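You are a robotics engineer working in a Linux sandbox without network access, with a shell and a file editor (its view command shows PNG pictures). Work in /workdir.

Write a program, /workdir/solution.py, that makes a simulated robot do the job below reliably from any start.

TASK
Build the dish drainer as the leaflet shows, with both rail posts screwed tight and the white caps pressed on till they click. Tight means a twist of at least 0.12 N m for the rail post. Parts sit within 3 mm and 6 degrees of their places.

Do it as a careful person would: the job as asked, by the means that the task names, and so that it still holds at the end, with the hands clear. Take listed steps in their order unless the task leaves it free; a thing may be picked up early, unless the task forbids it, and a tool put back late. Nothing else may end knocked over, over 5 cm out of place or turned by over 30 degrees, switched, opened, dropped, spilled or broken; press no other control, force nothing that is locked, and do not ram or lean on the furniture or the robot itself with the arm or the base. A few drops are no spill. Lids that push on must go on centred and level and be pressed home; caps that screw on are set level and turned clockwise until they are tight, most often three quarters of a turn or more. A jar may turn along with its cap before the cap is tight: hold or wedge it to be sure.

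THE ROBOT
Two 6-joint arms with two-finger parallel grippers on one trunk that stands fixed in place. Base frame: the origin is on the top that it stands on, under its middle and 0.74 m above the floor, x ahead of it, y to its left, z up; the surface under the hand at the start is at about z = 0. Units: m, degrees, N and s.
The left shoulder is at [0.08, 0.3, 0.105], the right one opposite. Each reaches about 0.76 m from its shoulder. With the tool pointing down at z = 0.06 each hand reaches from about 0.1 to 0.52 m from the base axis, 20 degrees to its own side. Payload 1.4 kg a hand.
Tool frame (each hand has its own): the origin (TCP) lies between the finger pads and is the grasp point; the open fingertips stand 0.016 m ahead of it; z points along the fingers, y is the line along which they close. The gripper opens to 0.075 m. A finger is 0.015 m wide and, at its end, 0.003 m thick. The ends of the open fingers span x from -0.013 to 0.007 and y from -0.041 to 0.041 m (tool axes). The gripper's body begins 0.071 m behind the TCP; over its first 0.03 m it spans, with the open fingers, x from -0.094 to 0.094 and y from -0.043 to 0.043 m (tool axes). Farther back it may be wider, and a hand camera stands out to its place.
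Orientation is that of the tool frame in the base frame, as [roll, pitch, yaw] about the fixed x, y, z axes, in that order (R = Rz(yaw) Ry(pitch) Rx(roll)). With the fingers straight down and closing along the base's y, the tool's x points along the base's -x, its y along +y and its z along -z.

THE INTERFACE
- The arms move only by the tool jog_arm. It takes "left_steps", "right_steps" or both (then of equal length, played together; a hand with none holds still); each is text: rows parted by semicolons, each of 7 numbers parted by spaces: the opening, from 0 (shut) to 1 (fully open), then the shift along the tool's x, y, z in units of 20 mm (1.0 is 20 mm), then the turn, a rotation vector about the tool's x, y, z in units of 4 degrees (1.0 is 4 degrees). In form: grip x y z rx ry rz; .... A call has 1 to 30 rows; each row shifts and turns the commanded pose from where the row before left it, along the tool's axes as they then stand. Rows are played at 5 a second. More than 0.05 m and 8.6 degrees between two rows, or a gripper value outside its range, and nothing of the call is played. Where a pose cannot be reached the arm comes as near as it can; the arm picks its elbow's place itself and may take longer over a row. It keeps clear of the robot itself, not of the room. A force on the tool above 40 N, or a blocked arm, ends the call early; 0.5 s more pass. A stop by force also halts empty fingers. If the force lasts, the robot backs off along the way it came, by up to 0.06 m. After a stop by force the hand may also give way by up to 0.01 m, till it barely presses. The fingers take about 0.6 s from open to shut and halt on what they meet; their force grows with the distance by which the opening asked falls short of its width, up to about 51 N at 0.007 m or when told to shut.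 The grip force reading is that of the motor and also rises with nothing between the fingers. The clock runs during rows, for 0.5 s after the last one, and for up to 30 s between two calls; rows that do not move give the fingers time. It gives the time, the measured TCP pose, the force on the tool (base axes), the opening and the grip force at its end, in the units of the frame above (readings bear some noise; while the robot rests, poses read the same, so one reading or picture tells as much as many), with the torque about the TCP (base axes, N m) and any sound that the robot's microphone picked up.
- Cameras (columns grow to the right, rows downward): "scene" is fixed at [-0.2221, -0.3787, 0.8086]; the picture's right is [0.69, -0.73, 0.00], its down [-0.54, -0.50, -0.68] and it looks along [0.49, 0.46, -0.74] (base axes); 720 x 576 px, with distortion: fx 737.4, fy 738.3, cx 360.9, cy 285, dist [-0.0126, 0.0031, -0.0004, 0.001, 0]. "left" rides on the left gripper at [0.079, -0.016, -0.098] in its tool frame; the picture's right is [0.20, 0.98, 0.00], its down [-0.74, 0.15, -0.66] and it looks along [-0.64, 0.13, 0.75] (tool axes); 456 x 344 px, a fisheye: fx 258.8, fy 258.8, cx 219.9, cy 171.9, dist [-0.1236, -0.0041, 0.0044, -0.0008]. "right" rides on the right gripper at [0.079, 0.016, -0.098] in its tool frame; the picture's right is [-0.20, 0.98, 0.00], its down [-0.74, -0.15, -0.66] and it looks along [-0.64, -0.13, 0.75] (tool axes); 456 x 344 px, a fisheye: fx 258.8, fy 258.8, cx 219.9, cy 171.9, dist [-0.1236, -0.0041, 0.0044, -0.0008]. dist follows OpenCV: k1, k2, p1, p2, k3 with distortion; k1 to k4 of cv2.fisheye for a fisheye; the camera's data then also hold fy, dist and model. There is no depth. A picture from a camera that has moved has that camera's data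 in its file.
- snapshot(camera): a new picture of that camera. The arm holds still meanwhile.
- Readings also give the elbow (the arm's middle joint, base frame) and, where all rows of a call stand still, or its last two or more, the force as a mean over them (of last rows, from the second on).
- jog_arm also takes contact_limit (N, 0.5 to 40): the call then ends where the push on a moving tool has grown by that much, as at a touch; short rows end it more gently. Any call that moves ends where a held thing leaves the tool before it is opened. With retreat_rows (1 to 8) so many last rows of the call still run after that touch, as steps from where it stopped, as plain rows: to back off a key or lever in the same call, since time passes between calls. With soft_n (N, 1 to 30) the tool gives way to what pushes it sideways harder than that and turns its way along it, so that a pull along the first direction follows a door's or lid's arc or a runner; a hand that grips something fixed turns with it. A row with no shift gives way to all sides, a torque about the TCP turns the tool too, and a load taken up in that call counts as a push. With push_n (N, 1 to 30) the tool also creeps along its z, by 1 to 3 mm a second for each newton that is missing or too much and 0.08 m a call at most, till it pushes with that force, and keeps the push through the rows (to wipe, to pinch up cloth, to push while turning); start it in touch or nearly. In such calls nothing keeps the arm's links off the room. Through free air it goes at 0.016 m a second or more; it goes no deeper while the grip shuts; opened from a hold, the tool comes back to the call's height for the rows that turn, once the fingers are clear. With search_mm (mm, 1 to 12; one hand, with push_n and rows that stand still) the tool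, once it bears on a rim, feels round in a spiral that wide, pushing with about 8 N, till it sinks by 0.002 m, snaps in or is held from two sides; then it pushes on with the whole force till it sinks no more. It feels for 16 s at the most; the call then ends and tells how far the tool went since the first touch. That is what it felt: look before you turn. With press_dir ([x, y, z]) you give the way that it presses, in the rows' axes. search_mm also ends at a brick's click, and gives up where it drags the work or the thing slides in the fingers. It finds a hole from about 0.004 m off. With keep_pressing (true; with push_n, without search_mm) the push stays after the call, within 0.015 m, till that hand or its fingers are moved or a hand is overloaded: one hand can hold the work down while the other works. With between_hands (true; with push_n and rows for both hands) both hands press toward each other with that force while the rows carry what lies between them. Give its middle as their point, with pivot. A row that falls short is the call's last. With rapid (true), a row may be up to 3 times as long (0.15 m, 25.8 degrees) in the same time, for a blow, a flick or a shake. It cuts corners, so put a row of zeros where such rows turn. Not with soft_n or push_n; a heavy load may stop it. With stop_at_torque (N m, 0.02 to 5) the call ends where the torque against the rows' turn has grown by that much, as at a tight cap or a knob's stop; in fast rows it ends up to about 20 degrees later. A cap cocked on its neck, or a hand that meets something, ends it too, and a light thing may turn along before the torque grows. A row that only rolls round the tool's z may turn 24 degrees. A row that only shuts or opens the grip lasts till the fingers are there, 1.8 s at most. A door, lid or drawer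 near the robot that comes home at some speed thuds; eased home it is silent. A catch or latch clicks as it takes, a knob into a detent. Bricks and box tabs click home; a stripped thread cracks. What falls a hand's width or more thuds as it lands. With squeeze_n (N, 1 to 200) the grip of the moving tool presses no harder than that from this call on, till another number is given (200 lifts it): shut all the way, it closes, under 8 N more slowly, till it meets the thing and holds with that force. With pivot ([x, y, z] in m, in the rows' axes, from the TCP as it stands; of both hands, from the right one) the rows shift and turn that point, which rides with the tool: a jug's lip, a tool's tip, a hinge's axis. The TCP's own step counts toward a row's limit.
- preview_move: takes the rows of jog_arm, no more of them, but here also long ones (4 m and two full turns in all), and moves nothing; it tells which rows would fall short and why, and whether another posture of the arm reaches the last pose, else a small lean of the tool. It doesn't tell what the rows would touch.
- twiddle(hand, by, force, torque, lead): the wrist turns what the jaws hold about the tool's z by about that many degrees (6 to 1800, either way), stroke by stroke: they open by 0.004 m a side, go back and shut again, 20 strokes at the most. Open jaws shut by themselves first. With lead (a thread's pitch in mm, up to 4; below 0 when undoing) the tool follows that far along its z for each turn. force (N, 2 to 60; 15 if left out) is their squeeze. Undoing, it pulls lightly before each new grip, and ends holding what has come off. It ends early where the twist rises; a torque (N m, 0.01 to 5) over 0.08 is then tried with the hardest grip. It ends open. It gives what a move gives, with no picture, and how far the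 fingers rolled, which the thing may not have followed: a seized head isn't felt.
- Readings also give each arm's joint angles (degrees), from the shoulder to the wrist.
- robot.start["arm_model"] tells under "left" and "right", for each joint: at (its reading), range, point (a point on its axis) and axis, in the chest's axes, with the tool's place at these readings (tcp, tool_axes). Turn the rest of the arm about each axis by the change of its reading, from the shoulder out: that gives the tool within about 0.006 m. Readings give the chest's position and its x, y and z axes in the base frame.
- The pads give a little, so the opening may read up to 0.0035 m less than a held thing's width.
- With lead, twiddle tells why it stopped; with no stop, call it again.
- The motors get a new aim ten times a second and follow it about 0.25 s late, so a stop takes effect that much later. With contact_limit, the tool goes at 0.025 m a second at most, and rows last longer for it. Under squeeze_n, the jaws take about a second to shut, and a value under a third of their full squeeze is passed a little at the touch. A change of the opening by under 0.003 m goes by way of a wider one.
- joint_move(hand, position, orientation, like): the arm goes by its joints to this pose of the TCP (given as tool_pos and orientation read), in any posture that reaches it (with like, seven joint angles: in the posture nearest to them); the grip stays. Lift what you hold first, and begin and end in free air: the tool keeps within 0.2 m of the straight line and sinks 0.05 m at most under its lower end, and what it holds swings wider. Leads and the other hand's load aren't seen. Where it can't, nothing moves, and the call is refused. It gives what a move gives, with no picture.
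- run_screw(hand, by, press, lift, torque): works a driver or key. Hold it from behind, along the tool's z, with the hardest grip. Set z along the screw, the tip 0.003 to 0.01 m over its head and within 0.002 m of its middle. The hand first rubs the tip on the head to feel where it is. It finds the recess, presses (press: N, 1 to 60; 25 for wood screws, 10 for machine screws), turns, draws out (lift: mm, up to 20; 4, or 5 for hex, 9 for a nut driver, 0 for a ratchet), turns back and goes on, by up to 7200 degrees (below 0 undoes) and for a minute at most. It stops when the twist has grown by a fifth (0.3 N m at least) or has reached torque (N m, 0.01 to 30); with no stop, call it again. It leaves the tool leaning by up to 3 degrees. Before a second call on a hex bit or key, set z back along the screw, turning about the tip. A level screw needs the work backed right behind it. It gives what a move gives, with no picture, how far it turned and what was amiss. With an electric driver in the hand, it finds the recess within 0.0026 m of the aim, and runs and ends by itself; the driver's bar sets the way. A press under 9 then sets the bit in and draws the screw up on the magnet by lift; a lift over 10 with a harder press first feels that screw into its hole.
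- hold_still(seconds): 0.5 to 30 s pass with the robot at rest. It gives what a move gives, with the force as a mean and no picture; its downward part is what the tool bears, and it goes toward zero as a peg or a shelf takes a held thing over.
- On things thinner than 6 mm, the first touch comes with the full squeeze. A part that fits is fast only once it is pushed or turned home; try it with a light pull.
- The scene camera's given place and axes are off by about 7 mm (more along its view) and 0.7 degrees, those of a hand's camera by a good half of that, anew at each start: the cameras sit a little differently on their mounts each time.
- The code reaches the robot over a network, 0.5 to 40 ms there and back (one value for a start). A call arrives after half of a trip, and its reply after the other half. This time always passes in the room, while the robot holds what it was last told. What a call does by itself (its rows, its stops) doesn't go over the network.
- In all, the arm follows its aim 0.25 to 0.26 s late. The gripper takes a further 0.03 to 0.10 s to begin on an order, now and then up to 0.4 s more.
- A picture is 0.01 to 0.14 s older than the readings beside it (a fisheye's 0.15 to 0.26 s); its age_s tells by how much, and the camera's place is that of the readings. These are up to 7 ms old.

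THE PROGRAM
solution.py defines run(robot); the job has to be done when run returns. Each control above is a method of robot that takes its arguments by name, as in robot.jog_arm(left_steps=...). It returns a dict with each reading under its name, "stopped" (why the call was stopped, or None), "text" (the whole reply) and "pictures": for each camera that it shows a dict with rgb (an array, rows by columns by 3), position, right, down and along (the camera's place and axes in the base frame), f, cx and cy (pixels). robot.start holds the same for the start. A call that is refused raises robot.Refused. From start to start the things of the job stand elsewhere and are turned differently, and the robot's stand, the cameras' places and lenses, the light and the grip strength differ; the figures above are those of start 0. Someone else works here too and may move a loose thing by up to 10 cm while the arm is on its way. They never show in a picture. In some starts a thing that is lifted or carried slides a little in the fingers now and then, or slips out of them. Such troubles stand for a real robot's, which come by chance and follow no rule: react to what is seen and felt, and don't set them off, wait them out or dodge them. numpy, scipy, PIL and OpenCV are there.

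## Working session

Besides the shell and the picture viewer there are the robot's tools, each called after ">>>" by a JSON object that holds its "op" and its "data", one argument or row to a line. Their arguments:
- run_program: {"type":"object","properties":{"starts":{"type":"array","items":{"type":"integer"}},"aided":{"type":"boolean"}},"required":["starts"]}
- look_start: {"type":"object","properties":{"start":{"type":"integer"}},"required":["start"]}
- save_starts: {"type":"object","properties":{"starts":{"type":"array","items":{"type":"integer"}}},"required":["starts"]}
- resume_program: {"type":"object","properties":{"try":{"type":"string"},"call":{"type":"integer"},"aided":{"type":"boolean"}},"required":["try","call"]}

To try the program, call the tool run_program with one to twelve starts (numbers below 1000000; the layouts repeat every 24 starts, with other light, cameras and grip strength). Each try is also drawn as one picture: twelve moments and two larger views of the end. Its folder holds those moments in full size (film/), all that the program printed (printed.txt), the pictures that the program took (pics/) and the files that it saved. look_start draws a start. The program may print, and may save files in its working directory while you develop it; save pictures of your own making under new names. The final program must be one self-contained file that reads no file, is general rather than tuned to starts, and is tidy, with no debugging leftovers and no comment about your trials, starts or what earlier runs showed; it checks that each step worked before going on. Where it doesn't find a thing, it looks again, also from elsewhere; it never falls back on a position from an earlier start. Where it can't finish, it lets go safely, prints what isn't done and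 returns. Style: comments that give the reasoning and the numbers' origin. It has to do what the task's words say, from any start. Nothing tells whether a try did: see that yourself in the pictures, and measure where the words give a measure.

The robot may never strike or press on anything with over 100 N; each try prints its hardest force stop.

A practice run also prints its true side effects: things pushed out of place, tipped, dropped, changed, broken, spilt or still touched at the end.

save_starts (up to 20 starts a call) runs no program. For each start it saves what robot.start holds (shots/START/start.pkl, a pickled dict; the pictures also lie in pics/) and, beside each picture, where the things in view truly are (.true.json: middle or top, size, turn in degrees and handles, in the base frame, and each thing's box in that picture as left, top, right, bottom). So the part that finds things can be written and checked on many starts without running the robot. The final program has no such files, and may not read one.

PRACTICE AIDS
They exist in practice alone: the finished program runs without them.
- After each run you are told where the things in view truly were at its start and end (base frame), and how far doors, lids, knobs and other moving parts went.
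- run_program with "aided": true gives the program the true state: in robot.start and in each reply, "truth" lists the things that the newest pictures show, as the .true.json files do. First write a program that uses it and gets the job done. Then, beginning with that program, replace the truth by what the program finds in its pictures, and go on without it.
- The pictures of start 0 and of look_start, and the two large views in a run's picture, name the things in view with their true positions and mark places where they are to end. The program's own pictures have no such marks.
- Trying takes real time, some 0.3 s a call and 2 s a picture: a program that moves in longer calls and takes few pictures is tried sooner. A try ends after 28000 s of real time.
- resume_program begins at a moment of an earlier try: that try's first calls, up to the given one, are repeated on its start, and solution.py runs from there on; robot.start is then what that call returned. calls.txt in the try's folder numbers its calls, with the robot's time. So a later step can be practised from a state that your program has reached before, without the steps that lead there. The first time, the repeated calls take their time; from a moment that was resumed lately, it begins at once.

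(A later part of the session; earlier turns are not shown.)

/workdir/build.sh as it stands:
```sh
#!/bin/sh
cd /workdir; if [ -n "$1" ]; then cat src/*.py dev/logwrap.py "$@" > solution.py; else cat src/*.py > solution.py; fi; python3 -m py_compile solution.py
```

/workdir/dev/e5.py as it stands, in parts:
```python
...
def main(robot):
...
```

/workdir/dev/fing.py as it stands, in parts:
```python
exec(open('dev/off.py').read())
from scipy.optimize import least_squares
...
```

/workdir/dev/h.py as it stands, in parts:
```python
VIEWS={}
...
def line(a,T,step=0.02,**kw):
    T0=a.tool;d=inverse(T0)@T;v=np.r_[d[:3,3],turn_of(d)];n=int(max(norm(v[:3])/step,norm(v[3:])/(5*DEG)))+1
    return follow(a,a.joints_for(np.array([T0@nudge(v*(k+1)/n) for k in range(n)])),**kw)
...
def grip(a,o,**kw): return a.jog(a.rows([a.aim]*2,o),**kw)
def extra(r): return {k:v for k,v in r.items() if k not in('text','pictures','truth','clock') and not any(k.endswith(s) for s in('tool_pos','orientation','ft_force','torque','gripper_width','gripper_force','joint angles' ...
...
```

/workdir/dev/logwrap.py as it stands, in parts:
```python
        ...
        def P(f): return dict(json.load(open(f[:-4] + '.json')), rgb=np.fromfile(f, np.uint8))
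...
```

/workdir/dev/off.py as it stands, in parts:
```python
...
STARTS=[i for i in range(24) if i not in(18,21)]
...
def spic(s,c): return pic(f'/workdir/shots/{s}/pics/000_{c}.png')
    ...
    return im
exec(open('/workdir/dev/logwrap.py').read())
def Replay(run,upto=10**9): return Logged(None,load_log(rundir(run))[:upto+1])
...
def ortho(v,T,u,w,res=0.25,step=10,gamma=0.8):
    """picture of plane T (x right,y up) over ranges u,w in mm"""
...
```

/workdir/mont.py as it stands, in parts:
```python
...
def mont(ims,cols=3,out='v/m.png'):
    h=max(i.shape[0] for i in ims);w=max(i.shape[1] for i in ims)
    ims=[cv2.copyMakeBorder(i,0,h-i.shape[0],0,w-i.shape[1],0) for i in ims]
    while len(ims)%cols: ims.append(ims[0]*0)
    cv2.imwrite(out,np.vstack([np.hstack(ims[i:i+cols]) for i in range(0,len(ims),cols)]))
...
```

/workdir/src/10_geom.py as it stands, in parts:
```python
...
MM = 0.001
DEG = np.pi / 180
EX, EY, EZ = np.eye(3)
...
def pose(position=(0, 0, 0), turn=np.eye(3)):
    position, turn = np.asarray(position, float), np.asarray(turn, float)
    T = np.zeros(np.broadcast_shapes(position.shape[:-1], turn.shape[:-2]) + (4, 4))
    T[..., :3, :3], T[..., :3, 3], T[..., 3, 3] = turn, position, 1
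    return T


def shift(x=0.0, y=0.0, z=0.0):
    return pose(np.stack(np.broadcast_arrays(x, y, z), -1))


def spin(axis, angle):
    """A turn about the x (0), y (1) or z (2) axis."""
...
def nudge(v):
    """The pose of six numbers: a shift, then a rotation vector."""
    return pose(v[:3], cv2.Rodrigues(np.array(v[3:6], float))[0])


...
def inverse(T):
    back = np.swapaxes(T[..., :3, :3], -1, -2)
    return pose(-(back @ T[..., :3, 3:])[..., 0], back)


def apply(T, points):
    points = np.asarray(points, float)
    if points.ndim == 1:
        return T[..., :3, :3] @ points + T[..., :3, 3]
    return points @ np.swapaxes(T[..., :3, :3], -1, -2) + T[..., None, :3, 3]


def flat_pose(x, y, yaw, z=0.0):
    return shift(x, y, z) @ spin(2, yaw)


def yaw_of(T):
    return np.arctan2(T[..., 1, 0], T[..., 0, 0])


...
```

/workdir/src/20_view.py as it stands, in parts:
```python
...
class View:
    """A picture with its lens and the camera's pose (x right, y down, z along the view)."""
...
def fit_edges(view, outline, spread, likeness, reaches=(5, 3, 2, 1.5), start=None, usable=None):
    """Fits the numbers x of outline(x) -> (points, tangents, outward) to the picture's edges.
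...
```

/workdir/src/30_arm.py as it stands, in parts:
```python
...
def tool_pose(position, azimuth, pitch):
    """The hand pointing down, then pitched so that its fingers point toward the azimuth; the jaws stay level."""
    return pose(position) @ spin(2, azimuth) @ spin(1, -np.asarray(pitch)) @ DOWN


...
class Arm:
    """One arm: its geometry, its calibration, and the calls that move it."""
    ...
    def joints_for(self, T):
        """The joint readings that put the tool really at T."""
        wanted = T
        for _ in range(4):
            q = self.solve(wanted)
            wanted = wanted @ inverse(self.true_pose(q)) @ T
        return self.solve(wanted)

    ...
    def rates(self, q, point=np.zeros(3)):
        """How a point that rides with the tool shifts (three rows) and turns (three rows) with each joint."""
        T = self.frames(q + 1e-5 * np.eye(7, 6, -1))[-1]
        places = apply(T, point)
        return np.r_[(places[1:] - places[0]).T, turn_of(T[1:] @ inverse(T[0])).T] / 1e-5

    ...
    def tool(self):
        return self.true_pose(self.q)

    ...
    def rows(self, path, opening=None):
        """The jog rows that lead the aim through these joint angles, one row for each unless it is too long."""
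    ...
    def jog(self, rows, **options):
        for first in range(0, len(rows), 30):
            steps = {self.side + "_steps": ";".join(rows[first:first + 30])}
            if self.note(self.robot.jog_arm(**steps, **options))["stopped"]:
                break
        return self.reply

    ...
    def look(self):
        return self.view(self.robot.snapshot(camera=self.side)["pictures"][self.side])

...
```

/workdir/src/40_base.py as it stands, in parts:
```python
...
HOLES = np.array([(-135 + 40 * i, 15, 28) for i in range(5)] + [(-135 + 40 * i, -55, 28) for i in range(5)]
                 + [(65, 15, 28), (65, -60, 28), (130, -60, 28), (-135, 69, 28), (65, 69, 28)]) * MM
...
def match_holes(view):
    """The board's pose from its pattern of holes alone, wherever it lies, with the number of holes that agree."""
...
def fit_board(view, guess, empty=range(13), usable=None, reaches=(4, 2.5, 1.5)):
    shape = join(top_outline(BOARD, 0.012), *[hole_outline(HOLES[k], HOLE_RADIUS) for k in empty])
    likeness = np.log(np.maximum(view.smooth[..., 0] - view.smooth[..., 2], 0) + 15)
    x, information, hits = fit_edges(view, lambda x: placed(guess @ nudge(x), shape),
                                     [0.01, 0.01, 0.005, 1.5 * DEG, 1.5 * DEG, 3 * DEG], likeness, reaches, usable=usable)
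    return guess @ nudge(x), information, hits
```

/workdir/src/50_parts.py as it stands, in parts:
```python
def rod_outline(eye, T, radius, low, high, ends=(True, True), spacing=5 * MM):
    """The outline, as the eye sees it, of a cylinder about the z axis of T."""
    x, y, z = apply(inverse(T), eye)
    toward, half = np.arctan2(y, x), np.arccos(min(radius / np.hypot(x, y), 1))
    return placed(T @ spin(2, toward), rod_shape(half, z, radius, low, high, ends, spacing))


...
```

View /workdir/v/m.png

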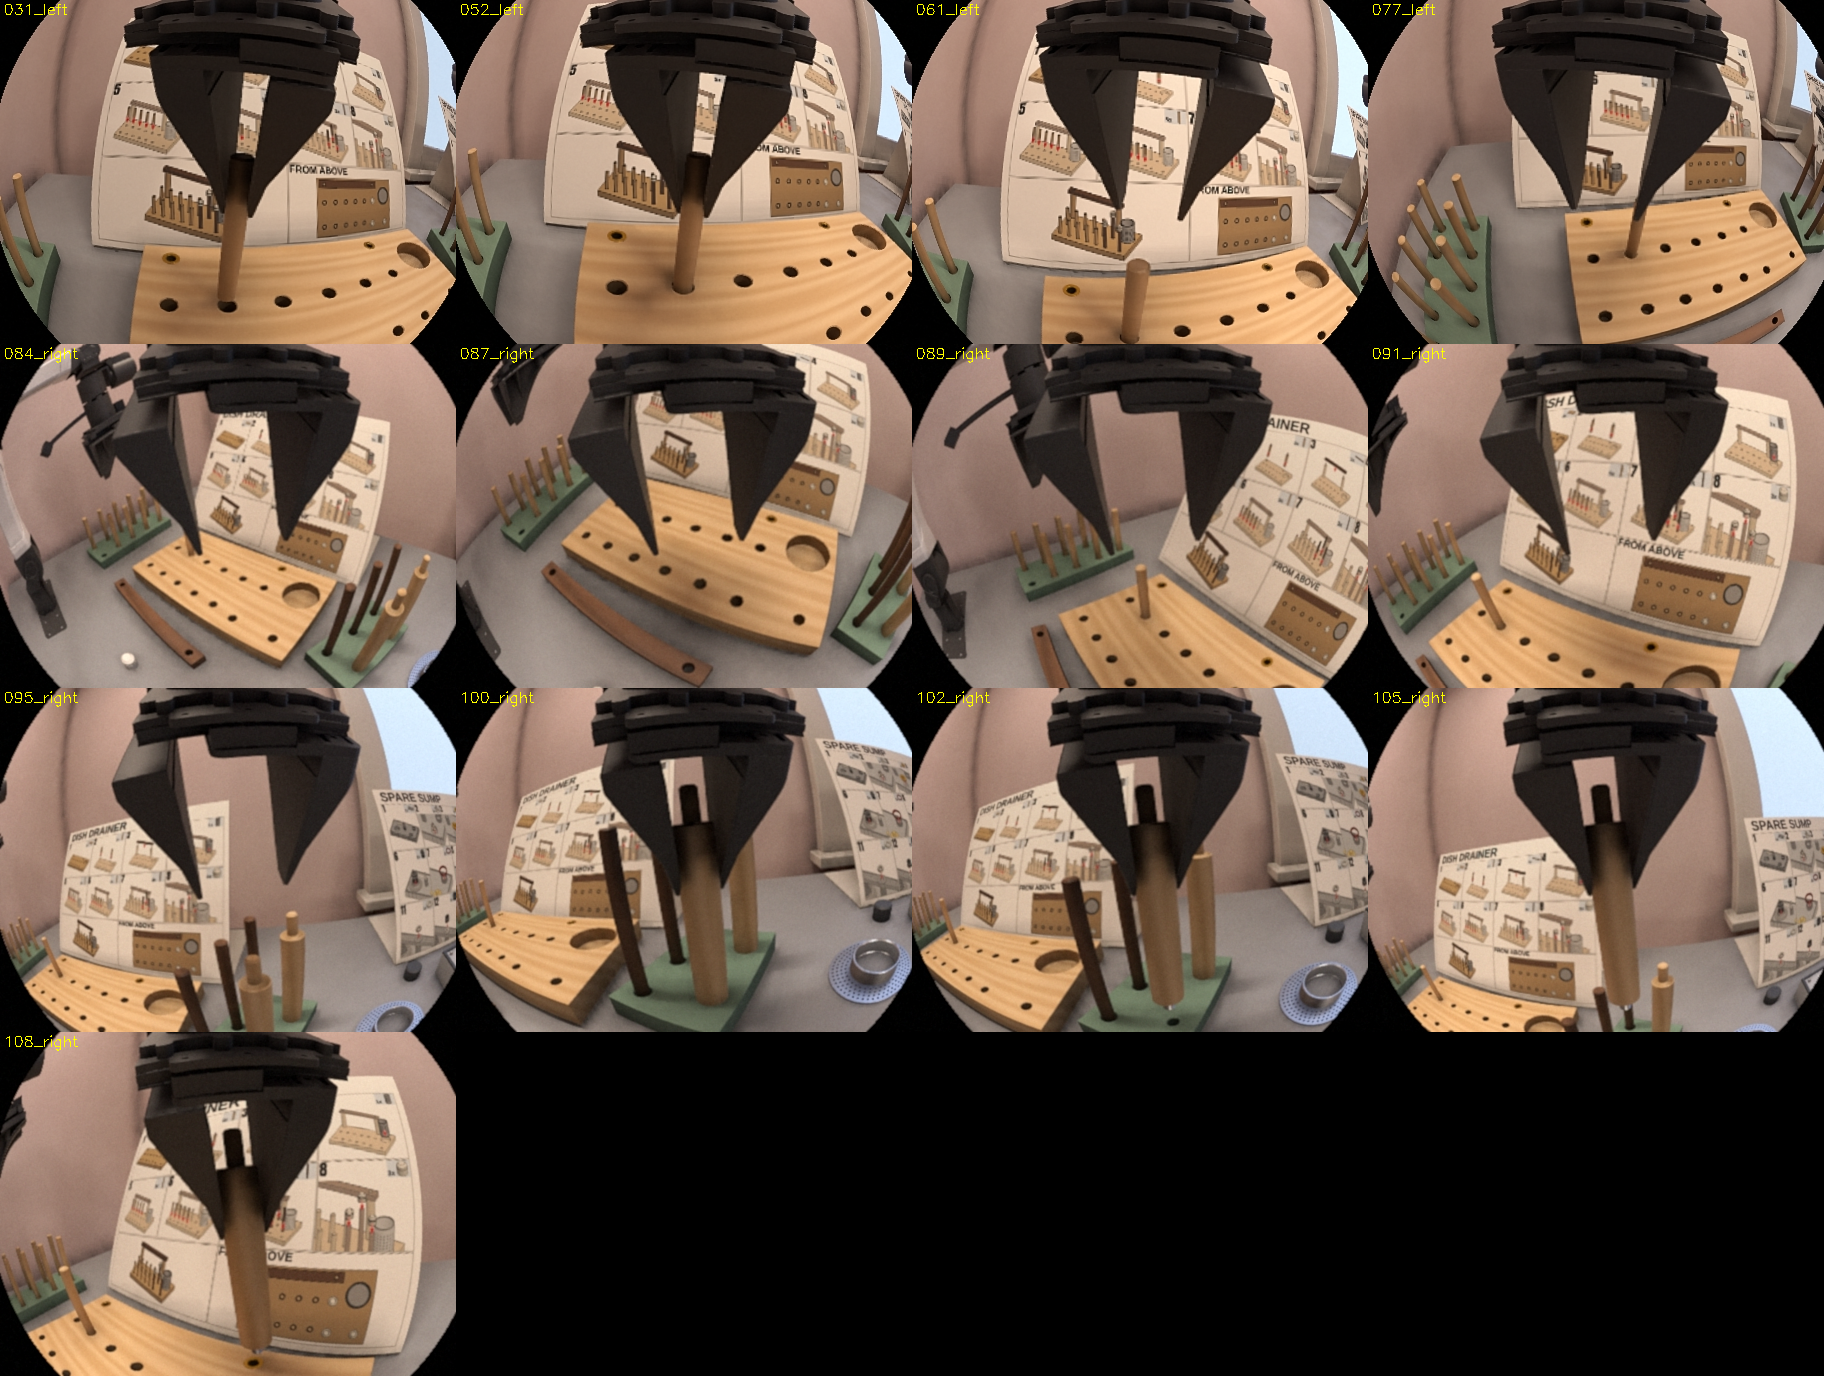

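```bash
cd /workdir
cat >> dev/off.py <<'E'
def replay_views(run,*files,quiet=True):
    import io,contextlib
    for f in files: exec(compile(open('/workdir/dev/'+f).read(),f,'exec'),globals())
    ALL=[];_l=Arm.look
    def lk(s,*a,**k): v=_l(s,*a,**k);v.call=len(s.robot.log)-1;ALL.append(v);return v
    Arm.look=lk
    with contextlib.redirect_stdout(io.StringIO() if quiet else sys.stdout):
        try: main(Replay(run))
        except End: pass
    Arm.look=_l
    return ALL
def side(v,p,u,w,res,step=10):
    d=p-v.eye;az=np.arctan2(d[1],d[0])
    return ortho(v,flat_pose(p[0],p[1],az-np.pi/2,p[2])@spin(0,np.pi/2),u,w,res,step)
E
cat > /tmp/a.py <<'E'
exec(open('dev/off.py').read())
A=replay_views(12,'h.py','e5.py')
post=flat_pose(.387,-.154,np.arctan2(-34,94))@shift(-.035,-.05,.024)
inh=inverse(A[-4].pose)@post
ims=[side(v,(v.pose@inh)[:3,3],(-20,20),(-40,20),.1,5) for v in A[-3:]]
for v,k in((A[-11],13),(A[-6],14),(A[-7],14)):
    T,n=match_holes(v);T=getattr(v,'board',T) if n<6 else T
    if T is not None: ims.append(ortho(v,T@pose(HOLES[k]),(-15,15),(-15,15),.1,5))
mont(ims,5)
E
python3 /tmp/a.py
```

```text
(no output)
```

View /workdir/v/m.png

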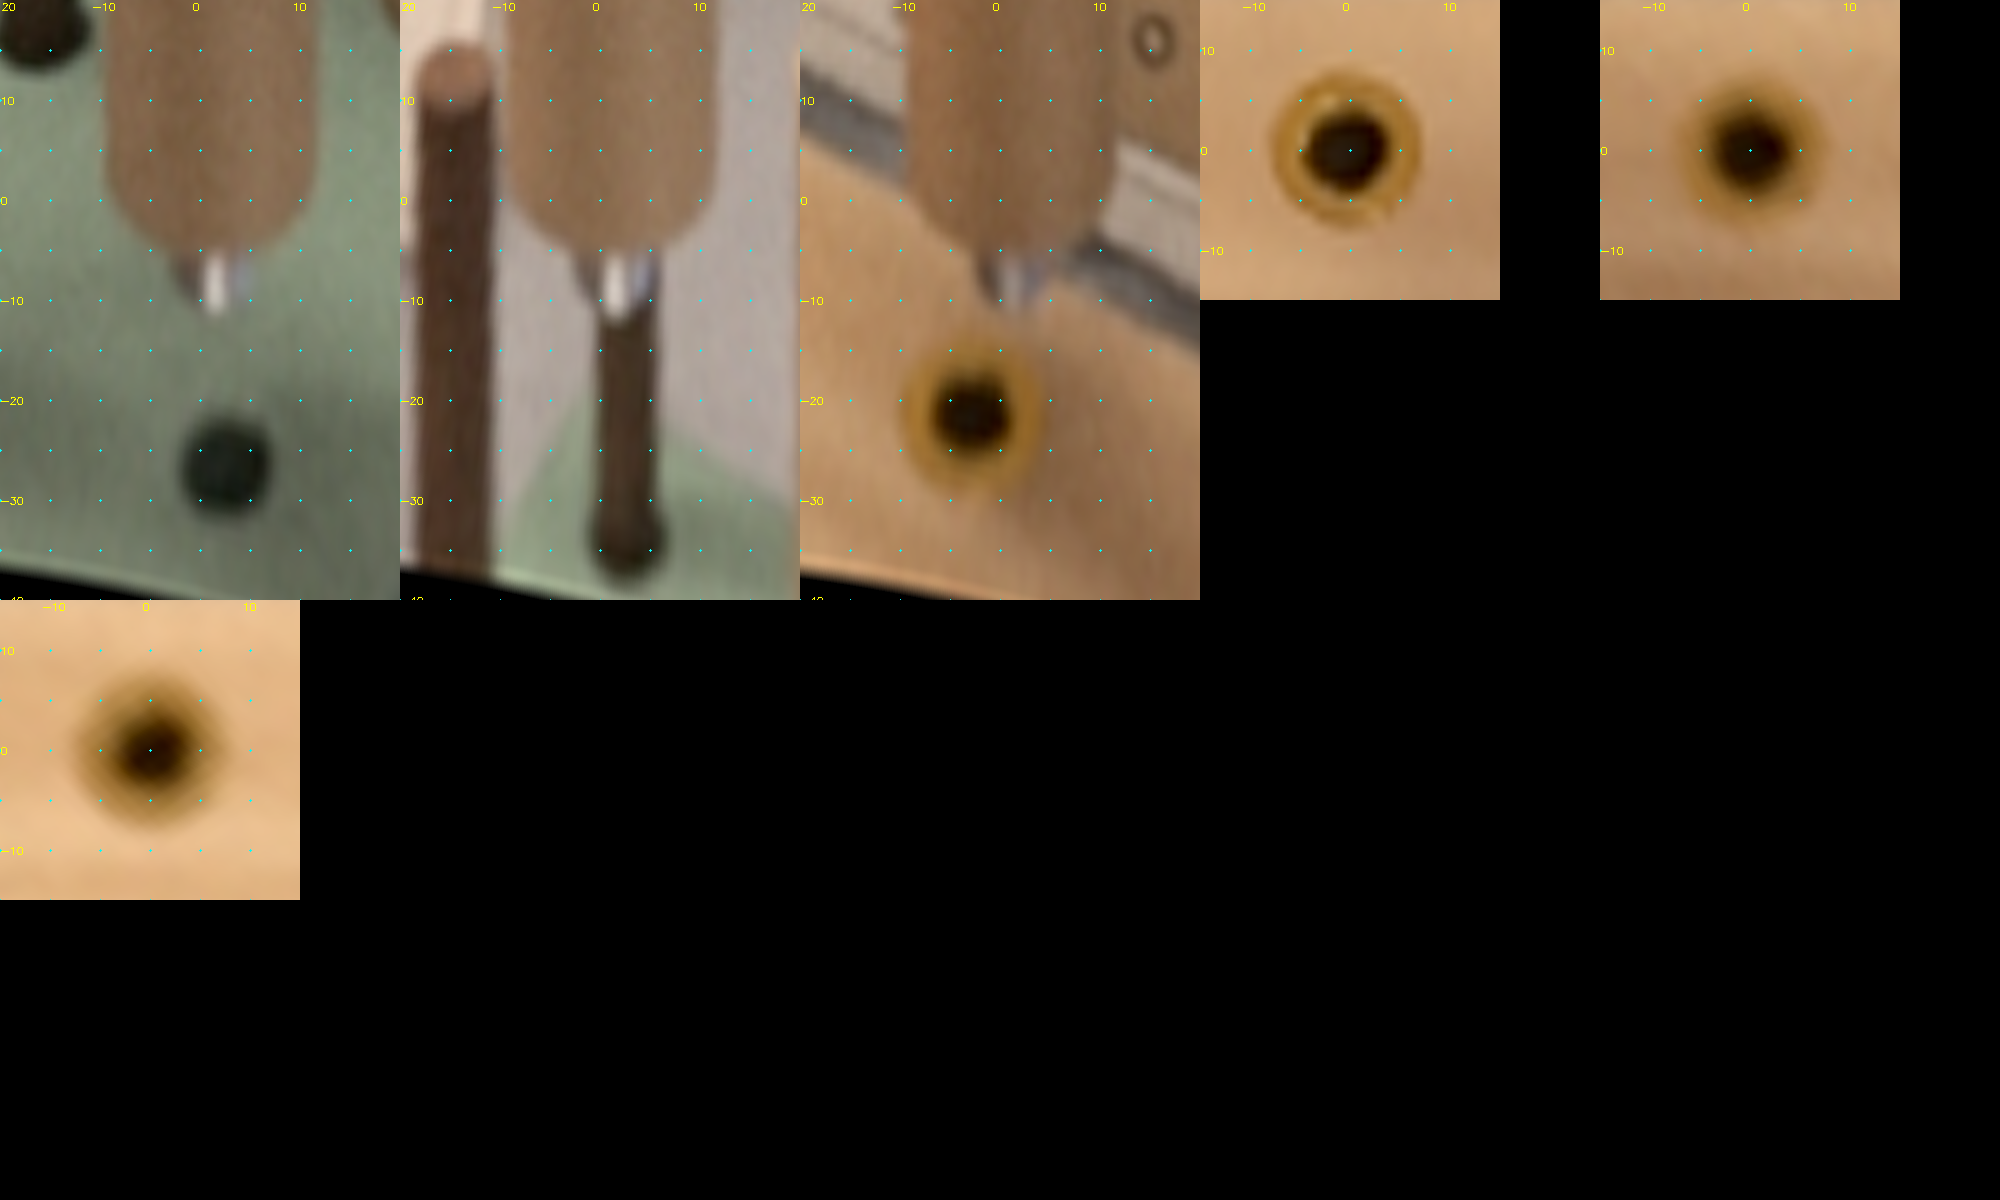

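```bash
cd /workdir; cat >> dev/h.py <<'E'
KP=np.array([80,80,80,10,10,10.])
def lean_on(a,q,point,F,M=(0,0,0)): return q+a.rates(q,point).T@np.r_[F,M]/KP
def fit_rod(v,P,r,low,high,piv,ends=(True,False),reaches=(8,5,3,2,1.5)):
    piv=shift(z=piv);mv=lambda x:P@piv@nudge(np.r_[x,0])@inverse(piv)
    x,info,hits=fit_edges(v,lambda x:rod_outline(v.eye,mv(x),r,low,high,ends),[1e-3,1e-3,3e-4,3*DEG,3*DEG],None,reaches)
    print('   rod',x[:3]*1000,x[3:]/DEG,hits.mean());return mv(x)
E
cat > dev/e6.py <<'E'
RESUME=('012_start0',89)
def more(robot,L,R,cal,inhand,B):
    v=VIEWS['board'][-1];inhand[1,3]=0
    inhand=inverse(R.tool)@fit_rod(v,R.tool@inhand,.011,0,.07,.095);tip=apply(inhand,np.array([0,0,-.013]));H=apply(B,HOLES[14])
    pit=np.arctan2(-inhand[0,2],-inhand[2,2])/DEG;print('tip',tip*1000,pit)
    def over(dx,dy,dz,tilt=0,az=40):
        T=tool_pose((0,0,0),az*DEG,(pit-tilt)*DEG);T[:3,3]=H+apply(spin(2,az*DEG),np.array([dx,dy,dz])*MM)-T[:3,:3]@tip;return T
    for az in range(-60,130,20): print(az,R.joints_for(over(0,0,0,0,az))/DEG)
    def where(t): print(len(robot.log)-1,t,'TIP',apply(spin(2,-40*DEG),apply(R.tool,tip)-H)*1000,'lean',(R.tool@inhand)[:2,2]/DEG,'az %.1f'%(np.arctan2(-R.tool[0,1],R.tool[1,1])/DEG),'F',R.force,R.reply['right_wrist_torque'],'dq',(R.q-R.aim)/DEG,R.width,[(k,x) for k,x in extra(R.reply).items() if 'allow' not in k])
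    def play(P,still=1,F=0,o=None): R.jog(R.rows([lean_on(R,q,tip,-F*EZ) for q in R.joints_for(np.array([over(*p) for p in P+P[-1:]*still]))],o))
    tilt,dy,s=-12,0,-1
    line(R,over(-2.5*s,dy,5,tilt));line(R,over(-2.5*s,dy,4,tilt));where(('start',tilt,dy))
    line(R,over(-2.5*s,dy,-3,tilt),step=.003,still=2);where('down');R.look()
    play([(x*s,dy,-10,tilt) for x in(0,3,6,9)]);where('drag');R.look()
    play([(8*s,dy+w,-12,tilt*f) for f,w in zip((.8,.6,.4,.2,0,0),(4,-4,4,-4,4,0))]);where('upright');R.look()
    play([(0,0,-8)],2,F=6);where('push');R.look()
    if (apply(R.tool,tip)-H)[2]>-.0025: return
    az=40
    for k in range(8):
        z=(apply(R.tool,tip)-H)[2]*1000
        play([(0,0,z,0,a) for a in np.arange(az,-21,-6)],1,F=6);where('turned');R.look()
        play([(0,0,z,0,-20)],1,o=.045);play([(0,0,z,0,a) for a in np.arange(-20,71,7.5)],0);az=70;line(R,over(0,0,z,0,az));where('back');R.look();grip(R,0)
E
cat > /tmp/a.py <<'E'
exec(open('dev/off.py').read())
A=replay_views(12,'h.py','e5.py','e6.py',quiet=False)
E
python3 /tmp/a.py | tail -13; ./build.sh dev/h.py dev/e5.py dev/e6.py
```

```text
89 sight 0 0.92 17.7 [-1.45 -0.68 -0.12] [376.22  67.26 -87.67]
   rod [0.31 0.07 0.01] [ 2.14 -2.12] 0.8918918918918919
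tip [62.42  0.42 85.59] 36.58894915440535
-60 [nan nan nan nan nan nan]
-40 [nan nan nan nan nan nan]
-20 [ 44.9   44.08  43.52  76.2  -33.81 -62.41]
0 [ 43.24  33.39  62.63  56.93 -25.24 -39.9 ]
20 [ 40.78  28.26  71.53  46.83 -13.36 -19.88]
40 [37.87 26.9  73.92 44.02  0.09 -1.24]
60 [35.02 29.01 70.38 48.11 13.38 17.61]
80 [32.71 35.05 59.96 59.81 24.75 38.23]
100 [31.26 47.81 36.94 81.92 32.47 61.56]
120 [nan nan nan nan nan nan]
```

>>> {"op": "resume_program", "data": {
  "try": "012_start0",
  "call": 89
}}

```text
start 0: the program ran to its end; ended at 200 s after 66 calls; force stops 0; side effects: dd post0 is still touched; picture: runs/013_start0/film.png
truly, at the start (base frame, m): drainer base middle [0.385, 0.076, 0.014], turned -91.0 degrees; plate peg middle [0.253, 0.38, 0.054], turned -83.0 degrees; plate peg middle [0.298, 0.385, 0.054], turned -83.0 degrees; plate peg middle [0.343, 0.391, 0.054], turned -83.0 degrees; plate peg middle [0.387, 0.397, 0.054], turned -83.0 degrees; plate peg middle [0.432, 0.403, 0.054], turned -83.0 degrees; plate peg middle [0.26, 0.326, 0.054], turned -83.0 degrees; plate peg middle [0.305, 0.332, 0.054], turned -83.0 degrees; plate peg middle [0.349, 0.338, 0.054], turned -83.0 degrees; plate peg middle [0.394, 0.343, 0.054], turned -83.0 degrees; plate peg middle [0.439, 0.349, 0.054], turned -83.0 degrees; glass peg middle [0.34, -0.137, 0.074], turned -110.0 degrees; glass peg middle [0.387, -0.154, 0.074], turned -110.0 degrees; glass peg middle [0.434, -0.171, 0.074], turned -110.0 degrees; cloth rail middle [0.245, 0.108, 0.008], turned -92.0 degrees; cutlery cup middle [0.045, -0.093, 0.05], turned 99.0 degrees
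truly, at the end (base frame, m): drainer base middle [0.376, 0.066, 0.014], turned -88.0 degrees; plate peg middle [0.253, 0.38, 0.054], turned -83.0 degrees; plate peg middle [0.298, 0.385, 0.054], turned -83.0 degrees; plate peg middle [0.342, 0.391, 0.054], turned -83.0 degrees; plate peg middle [0.387, 0.397, 0.054], turned -83.0 degrees; plate peg middle [0.432, 0.403, 0.054], turned -83.0 degrees; plate peg middle [0.388, 0.162, 0.058], turned -122.0 degrees; plate peg middle [0.305, 0.332, 0.054], turned -83.0 degrees; plate peg middle [0.349, 0.337, 0.054], turned -83.0 degrees; plate peg middle [0.394, 0.343, 0.054], turned -83.0 degrees; plate peg middle [0.439, 0.349, 0.054], turned -83.0 degrees; glass peg middle [0.339, -0.14, 0.074], turned -108.0 degrees; glass peg middle [0.387, -0.156, 0.074], turned -109.0 degrees; glass peg middle [0.434, -0.172, 0.074], turned -108.0 degrees; cloth rail middle [0.245, 0.108, 0.008], turned -92.0 degrees; cutlery cup middle [0.045, -0.093, 0.05], turned 99.0 degrees
```

```bash
cd /workdir; tail -2 runs/012*/calls.txt; sed -n '/live from/,$p' runs/013*/out.txt | tail -n +15
```

```text
88 109.9 s jog_arm
89 109.9 s snapshot
91 ('start', -12, 0) TIP [-1.53  2.3   0.43] lean [-8.1  -7.47] az 40.2 F [3.4 1.7 0.5] [-0.05, 0.06, 0.02] dq [-0.2   1.11 -0.98  1.49 -0.44  0.43] 0.0206 []
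92 down TIP [ 1.31 -0.55 -1.1 ] lean [-8.78 -7.87] az 39.9 F [3.4 2.  3.4] [-0.11, 0.05, 0.04] dq [ 0.22  0.92 -1.24  1.31 -0.41  0.38] 0.0206 []
94 drag TIP [ 1.85 -0.43 -5.26] lean [-9.89 -8.51] az 40.0 F [4.2 3.  1.8] [-0.16, 0.21, 0.05] dq [ 0.11  0.99 -1.48 -0.68 -0.21 -0.02] 0.0206 []
96 upright TIP [-2.15 -0.34 -7.13] lean [-1.24 -1.56] az 39.9 F [-4.6 -4.5 -3.3] [0.17, -0.33, -0.03] dq [-0.09 -1.21  1.5  -2.25  0.1  -0.11] 0.0206 []
98 push TIP [-6.36 -0.08 -8.03] lean [ 0.48 -0.02] az 40.0 F [-6.1 -4.   3.2] [0.18, -0.38, 0.01] dq [-0.02 -3.09 -0.1  -3.46  0.07 -0.01] 0.0206 []
100 turned TIP [-6.1   3.48 -7.19] lean [ 1.13 -0.49] az -18.4 F [-3.9 -4.2  3.6] [-0.11, 0.19, 0.05] dq [-0.18 -3.31  0.47 -2.13 -0.56  1.6 ] 0.0206 []
104 back TIP [ 0.46 -0.42 -6.05] lean [ 0.15 -0.12] az 69.8 F [-7.5 -3.2 -2.2] [0.03, -0.04, -0.07] dq [ 0.35 -0.91  0.72 -0.57 -0.81 -0.68] 0.0444 []
107 turned TIP [-2.49 -2.55 -6.47] lean [ 0.75 -0.35] az -18.9 F [-2.  -4.9  1.7] [-0.18, 0.22, 0.06] dq [-0.71 -2.54 -0.38 -2.29 -0.9   1.75] 0.0203 []
111 back TIP [ 1.19  0.93 -4.32] lean [ 0.03 -0.39] az 69.9 F [-6.2 -3.8 -2.6] [-0.01, -0.06, -0.07] dq [ 0.43 -1.15  1.3  -1.19 -0.66 -0.74] 0.0455 []
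114 turned TIP [-1.4  -3.72 -4.8 ] lean [ 0.2  -0.14] az -19.1 F [-2.2 -6.   3.2] [-0.11, 0.19, 0.09] dq [-0.54 -2.63 -0.08 -2.62 -1.53  1.52] 0.0203 []
118 back TIP [ 0.41  0.49 -1.25] lean [ 0.16 -0.12] az 69.8 F [-6.  -2.4 -2.5] [0.02, -0.07, -0.05] dq [ 0.47 -0.93  0.52 -0.38 -0.87 -0.78] 0.0455 []
121 turned TIP [-1.38 -3.68 -1.76] lean [ 0.04 -0.25] az -18.9 F [-3.7 -6.3  2.7] [-0.07, 0.06, 0.06] dq [-0.53 -3.25  1.04 -3.44 -1.49  1.77] 0.0203 []
125 back TIP [ 1.27  0.85 -0.11] lean [-0.04 -0.36] az 69.7 F [-5.3 -3.4 -2.7] [0.0, -0.05, -0.06] dq [ 0.48 -1.24  1.52 -1.41 -0.83 -0.9 ] 0.0455 []
128 turned TIP [-1.65 -3.55 -0.15] lean [ 0.26 -0.25] az -19.0 F [-2.7 -5.1  2. ] [-0.11, 0.19, 0.09] dq [-0.59 -2.95  0.45 -2.98 -1.35  1.72] 0.0203 []
132 back TIP [1.06 1.45 2.66] lean [ 0.04 -0.18] az 69.8 F [-6.4 -2.5 -2.8] [-0.03, -0.05, -0.08] dq [ 0.6  -0.99  0.79 -0.75 -0.93 -0.86] 0.0455 []
135 turned TIP [-1.98 -4.11  2.15] lean [0.47 0.01] az -19.1 F [-1.9 -5.5  2. ] [-0.04, 0.21, 0.07] dq [-0.63 -2.21 -0.88 -1.99 -1.42  1.62] 0.0203 []
139 back TIP [1.76 0.47 4.45] lean [ 0.01 -0.05] az 69.7 F [-5.5 -3.4 -3.3] [0.0, -0.05, -0.05] dq [ 0.58 -0.75  0.53 -0.7  -1.1  -0.92] 0.0455 []
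142 turned TIP [-1.43 -4.26  3.74] lean [ 0.12 -0.1 ] az -19.5 F [-3.2 -5.9  1.9] [-0.05, 0.06, 0.06] dq [-0.54 -2.63 -0.03 -2.54 -1.7   1.21] 0.0203 []
146 back TIP [1.71 1.18 6.47] lean [ 0.12 -0.21] az 69.9 F [-6.9 -3.4 -3.2] [0.03, -0.07, -0.12] dq [ 0.53 -0.72  0.42 -0.58 -0.8  -0.78] 0.0455 []
149 turned TIP [-2.14 -3.61  5.88] lean [ 0.76 -0.11] az -19.4 F [-3.  -5.5  2.3] [0.04, 0.16, 0.07] dq [-0.71 -1.62 -2.02 -1.12 -1.22  1.28] 0.0203 []
153 back TIP [1.24 1.58 7.08] lean [ 0.01 -0.27] az 69.7 F [-6.1 -2.7 -3.2] [-0.02, -0.05, -0.06] dq [ 0.6  -1.16  1.49 -1.4  -0.93 -0.98] 0.0455 []
real 146 cpu 3
```

```bash
cd /workdir; cat > /tmp/a.py <<'E'
exec(open('dev/off.py').read())
A=replay_views(13,'h.py','e5.py','e6.py')
A=[v for v in A if v.call>89];B=VIEWS['board'][-1].board
ims=[]
for v in A[:4]+A[4::2]+A[-1:]:
    T,_,h=fit_board(v,B)
    im=side(v,apply(T,HOLES[14]),(-18,18),(-20,150),.25,10);cv2.putText(im,str(v.call),(50,670),0,.5,(0,0,255));ims.append(im)
mont(ims,13)
E
python3 /tmp/a.py
```

```text
(no output)
```

View /workdir/v/m.png

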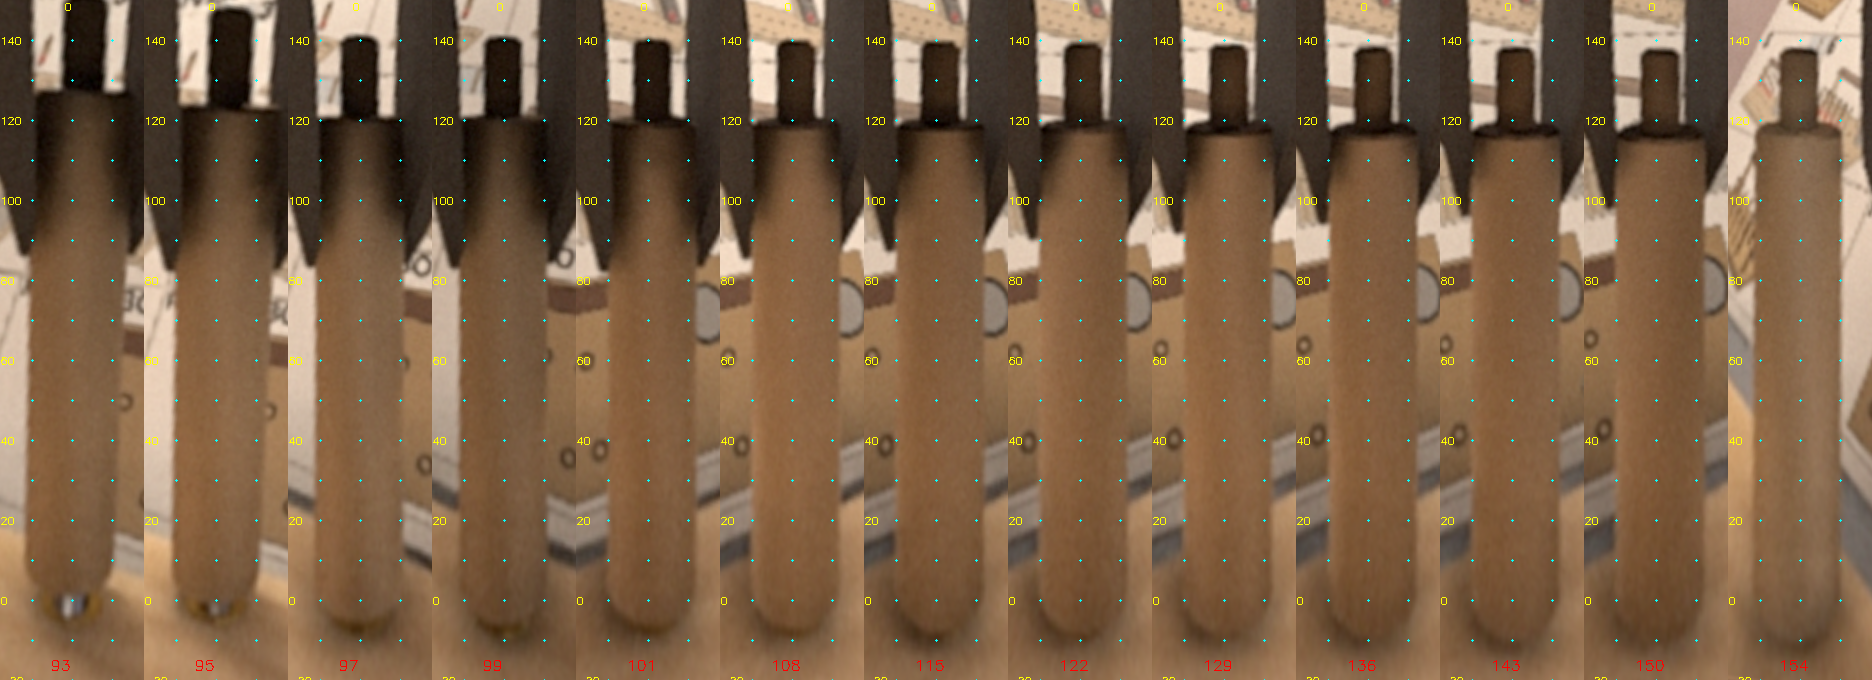

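```bash
cd /workdir; cat >> dev/e6.py <<'E'
    for k,sq in enumerate([12]*8+[8,20,30,50]):
        z=-8
        if k: grip(R,0,squeeze_n=sq)
        else: grip(R,.03);line(R,over(0,0,z,0,az));grip(R,0,squeeze_n=sq)
        play([(3,0,z,0,a) for a in np.arange(az,24,-7.5)],0,F=2);where(('half',sq,R.reply['right_gripper_force']))
        play([(3,0,z,0,a) for a in np.arange(25,-21,-7.5)],0,F=2);where('turned')
        play([(0,0,z,0,-20)],1,o=.035);play([(0,0,z,0,a) for a in np.arange(-20,71,7.5)],0);line(R,over(0,0,z,0,az));v=R.look()
        T,_,h=fit_board(v,B);B=T;H=apply(T,HOLES[14])
        x,_,h=fit_edges(v,lambda x:rod_outline(v.eye,T@pose(HOLES[14]+x),.005,.12,.136,(False,True)),[.0005,.0005,.005],None)
        print('   top',136+x[2]*1000,h.mean(),'board',T[:2,3]*1000,yaw_of(T)/DEG)
E
sed -i "s/RESUME=('012_start0',89)/RESUME=('013_start0',155)/" dev/e6.py; tail -2 runs/013*/calls.txt; ./build.sh dev/h.py dev/e5.py dev/e6.py
```

```text
154 198.7 s snapshot
155 199.8 s jog_arm
```

>>> {"op": "resume_program", "data": {
  "try": "013_start0",
  "call": 155
}}

```text
start 0: the program ran to its end; ended at 332 s after 86 calls; force stops 0; side effects: none; picture: runs/014_start0/film.png
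truly, at the start (base frame, m): drainer base middle [0.385, 0.076, 0.014], turned -91.0 degrees; plate peg middle [0.253, 0.38, 0.054], turned -83.0 degrees; plate peg middle [0.298, 0.385, 0.054], turned -83.0 degrees; plate peg middle [0.343, 0.391, 0.054], turned -83.0 degrees; plate peg middle [0.387, 0.397, 0.054], turned -83.0 degrees; plate peg middle [0.432, 0.403, 0.054], turned -83.0 degrees; plate peg middle [0.26, 0.326, 0.054], turned -83.0 degrees; plate peg middle [0.305, 0.332, 0.054], turned -83.0 degrees; plate peg middle [0.349, 0.338, 0.054], turned -83.0 degrees; plate peg middle [0.394, 0.343, 0.054], turned -83.0 degrees; plate peg middle [0.439, 0.349, 0.054], turned -83.0 degrees; glass peg middle [0.34, -0.137, 0.074], turned -110.0 degrees; glass peg middle [0.387, -0.154, 0.074], turned -110.0 degrees; glass peg middle [0.434, -0.171, 0.074], turned -110.0 degrees; cloth rail middle [0.245, 0.108, 0.008], turned -92.0 degrees; cutlery cup middle [0.045, -0.093, 0.05], turned 99.0 degrees
truly, at the end (base frame, m): drainer base middle [0.376, 0.066, 0.014], turned -88.0 degrees; plate peg middle [0.253, 0.38, 0.054], turned -83.0 degrees; plate peg middle [0.298, 0.385, 0.054], turned -83.0 degrees; plate peg middle [0.342, 0.391, 0.054], turned -83.0 degrees; plate peg middle [0.387, 0.397, 0.054], turned -83.0 degrees; plate peg middle [0.432, 0.403, 0.054], turned -83.0 degrees; plate peg middle [0.388, 0.161, 0.058], turned -121.0 degrees; plate peg middle [0.305, 0.332, 0.054], turned -83.0 degrees; plate peg middle [0.349, 0.337, 0.054], turned -83.0 degrees; plate peg middle [0.394, 0.343, 0.054], turned -83.0 degrees; plate peg middle [0.439, 0.349, 0.054], turned -83.0 degrees; glass peg middle [0.387, -0.156, 0.074], turned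 -109.0 degrees; glass peg middle [0.434, -0.172, 0.074], turned -108.0 degrees; cloth rail middle [0.245, 0.108, 0.008], turned -92.0 degrees; cutlery cup middle [0.045, -0.093, 0.05], turned 99.0 degrees; peg cap middle [0.166, 0.056, 0.011], turned 66.0 degrees
```

```bash
cd /workdir; sed -n '/live from/,$p' runs/014*/out.txt | cut -c1-220
```

```text
--- live from here
159 ('half', 12, 11.9) TIP [-1.22 -1.01 -9.24] lean [0.94 0.34] az 26.6 F [ 1.2 -0.2  1.5] [-0.06, -0.06, 0.04] dq [-0.25 -0.42 -0.98 -0.11  0.9   1.49] 0.0212 []
160 turned TIP [-3.22 -3.24 -8.93] lean [1.15 0.38] az -17.0 F [-4.6 -7.1 -0.6] [0.0, 0.01, 0.08] dq [-0.43 -1.43  0.93 -1.68  0.76  3.68] 0.0212 []
   top 137.63661655736854 0.8666666666666667 board [375.13  65.26] -88.23135017079446
166 ('half', 12, 14.0) TIP [ 5.83  1.85 -7.44] lean [ 0.23 -0.62] az 28.6 F [ 0.8  0.3 -0.4] [-0.04, -0.04, 0.11] dq [-0.33 -0.48 -0.8  -1.59  2.35  2.99] 0.0209 []
167 turned TIP [ 3.52 -1.61 -6.89] lean [ 0.31 -0.77] az -17.0 F [-4.4 -4.6  0.5] [0.01, 0.04, 0.06] dq [-0.43 -1.79  1.29 -3.05  1.01  3.59] 0.0209 []
   top 137.32390889937776 0.7333333333333333 board [375.12  65.11] -88.23088144854657
173 ('half', 12, 12.8) TIP [ 1.37  2.57 -5.48] lean [ 0.61 -0.26] az 28.5 F [-0.9 -2.3  1. ] [-0.05, -0.01, 0.07] dq [-0.23 -0.84 -0.94 -0.56  2.26  2.92] 0.0209 []
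174 turned TIP [ 0.51  2.05 -5.02] lean [ 0.89 -0.63] az -16.5 F [-4.7 -5.2 -0.8] [-0.02, 0.05, 0.08] dq [-0.17 -1.69  0.5  -1.91  1.36  3.7 ] 0.0209 []
   top 137.00462951921125 0.8666666666666667 board [375.68  64.79] -88.16404974760415
180 ('half', 12, 13.4) TIP [-0.31  3.35 -7.45] lean [ 1.06 -0.05] az 28.6 F [-1.3 -1.5 -0.4] [-0.08, -0.01, 0.1] dq [-0.22 -0.59 -1.06 -0.2   2.41  2.92] 0.0209 []
181 turned TIP [-0.1   3.62 -6.83] lean [ 1.21 -0.91] az -16.5 F [-4.4 -4.2  0.6] [-0.1, 0.1, 0.04] dq [-0.21 -1.89  1.17 -2.3   1.79  3.62] 0.0209 []
   top 136.68983162078607 0.8 board [375.2   64.72] -88.1729426161002
187 ('half', 12, 13.4) TIP [ -2.25   3.82 -11.85] lean [1.64 0.13] az 28.8 F [ 0.6 -0.5  0.1] [-0.04, -0.01, 0.08] dq [-0.31 -0.31 -0.7  -0.29  2.73  3.  ] 0.0209 []
188 turned TIP [ -1.4    5.02 -11.25] lean [ 1.77 -0.85] az -16.7 F [-4.2 -4.9  0.6] [-0.03, 0.07, 0.07] dq [-0.21 -1.52  1.38 -2.27  2.06  3.3 ] 0.0209 []
   top 136.38567637463876 0.6666666666666666 board [374.57  64.65] -88.16242307497232
194 ('half', 12, 13.6) TIP [-0.35  2.95 -6.49] lean [ 0.95 -0.03] az 28.4 F [0.3 0.2 1.5] [-0.03, -0.04, 0.09] dq [-0.18 -0.68 -1.11 -0.11  2.15  2.73] 0.0209 []
195 turned TIP [ 0.47  3.69 -6.27] lean [ 1.06 -1.03] az -16.4 F [-4.  -4.7  0.4] [-0.08, 0.08, 0.08] dq [-0.21 -2.11  1.45 -2.62  1.81  3.75] 0.0212 []
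   top 136.21384696201986 0.6666666666666666 board [376.23  65.02] -88.05877473187003
201 ('half', 12, 13.8) TIP [-2.14  3.88 -6.56] lean [ 1.35 -0.19] az 28.7 F [ 0.3 -0.1  1.6] [-0.11, -0.04, 0.07] dq [-0.34 -0.85 -0.93  0.07  2.75  2.92] 0.0212 []
202 turned TIP [-1.81  4.28 -5.97] lean [ 1.6 -0.7] az -16.4 F [-5.3 -4.9  0.2] [0.04, 0.02, 0.09] dq [-0.19 -1.51  0.21 -1.3   1.92  3.63] 0.0212 []
   top 135.7670031764116 0.8 board [375.64  64.61] -88.16659463064912
208 ('half', 12, 13.7) TIP [-1.45  3.49 -8.72] lean [ 1.31 -0.08] az 27.6 F [-2.1 -0.8 -0.3] [-0.05, -0.07, 0.09] dq [-0.16 -0.53 -0.95 -0.06  1.9   1.92] 0.0209 []
209 turned TIP [-1.61  4.46 -8.17] lean [ 1.93 -0.64] az -16.4 F [-5.4 -4.   0.1] [0.0, 0.01, 0.06] dq [-0.28 -0.97 -0.3  -1.05  2.12  3.64] 0.0209 []
   top 135.38252956615185 0.7333333333333333 board [375.94  64.92] -88.1987765396967
215 ('half', 8, 11.5) TIP [ 0.31  3.59 -8.1 ] lean [ 1.15 -0.26] az 29.2 F [1.1 0.  0.9] [0.0, -0.09, 0.16] dq [-0.4  -0.57 -0.91 -0.49  3.02  3.41] 0.0212 []
216 turned TIP [ 3.16 -1.61 -7.72] lean [ 0.63 -0.72] az -16.8 F [-4.3 -5.5 -0.4] [0.04, 0.02, 0.11] dq [-0.55 -1.51  0.91 -2.81  1.3   3.85] 0.0212 []
   top 135.61708461810022 0.5333333333333333 board [375.72  65.44] -88.07789405808236
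222 ('half', 20, 18.8) TIP [ 3.7   2.25 -6.28] lean [ 0.54 -0.36] az 29.2 F [1.7 1.6 2.1] [-0.07, 0.03, 0.2] dq [-0.38 -0.49 -1.21 -0.83  2.76  3.56] 0.0209 []
223 turned TIP [ 6.51 -6.95 -5.46] lean [-0.37 -0.94] az -19.4 F [-3.1 -5.8  0.8] [-0.03, 0.04, 0.18] dq [-0.76 -0.63 -0.94 -1.43  0.01  1.4 ] 0.0194 []
   top 135.45913420634076 0.6666666666666666 board [375.61  64.86] -87.989980249169
229 ('half', 30, 28.0) TIP [ 5.37  2.02 -7.46] lean [ 0.22 -0.41] az 29.7 F [1.6 0.4 1.3] [-0.07, -0.01, 0.29] dq [-0.38 -0.52 -0.76 -1.58  2.95  4.09] 0.0206 []
230 turned TIP [-0.05  2.05 -6.81] lean [ 1.46 -0.38] az -15.7 F [-3.1 -5.   0.5] [0.14, 0.06, 0.3] dq [-0.34 -1.27  0.08 -1.84  1.91  4.7 ] 0.0209 []
   top 135.45358570893214 0.6 board [375.85  65.16] -88.101929493852
236 ('half', 50, 50.3) TIP [ 5.15  1.61 -6.94] lean [ 0.31 -0.17] az 30.3 F [-0.7 -1.8  4.7] [0.1, 0.02, 0.52] dq [-0.44 -0.3  -1.28 -1.12  3.22  4.69] 0.0206 []
237 turned TIP [ 2.94 -3.14 -6.18] lean [ 0.44 -0.3 ] az -16.0 F [-3.1 -6.2  1.4] [-0.06, 0.12, 0.55] dq [-0.54 -1.74  1.06 -3.11  1.14  4.84] 0.02 []
   top 135.50823388045498 0.6666666666666666 board [375.8   65.03] -88.1421493007782
real 180 cpu 4
```

```bash
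cd /workdir
cat > /tmp/a.py <<'E'
exec(open('dev/off.py').read())
ims=[]
for s in STARTS:
    v=View(spic(s,'scene'));im=ortho(v,flat_pose(0,0,-np.pi/2),(-620,500),(-120,640),2.85,0);cv2.putText(im,str(s),(3,14),0,.5,(0,255,255));ims.append(im)
mont(ims,5)
E
python3 /tmp/a.py
```

```text
(no output)
```

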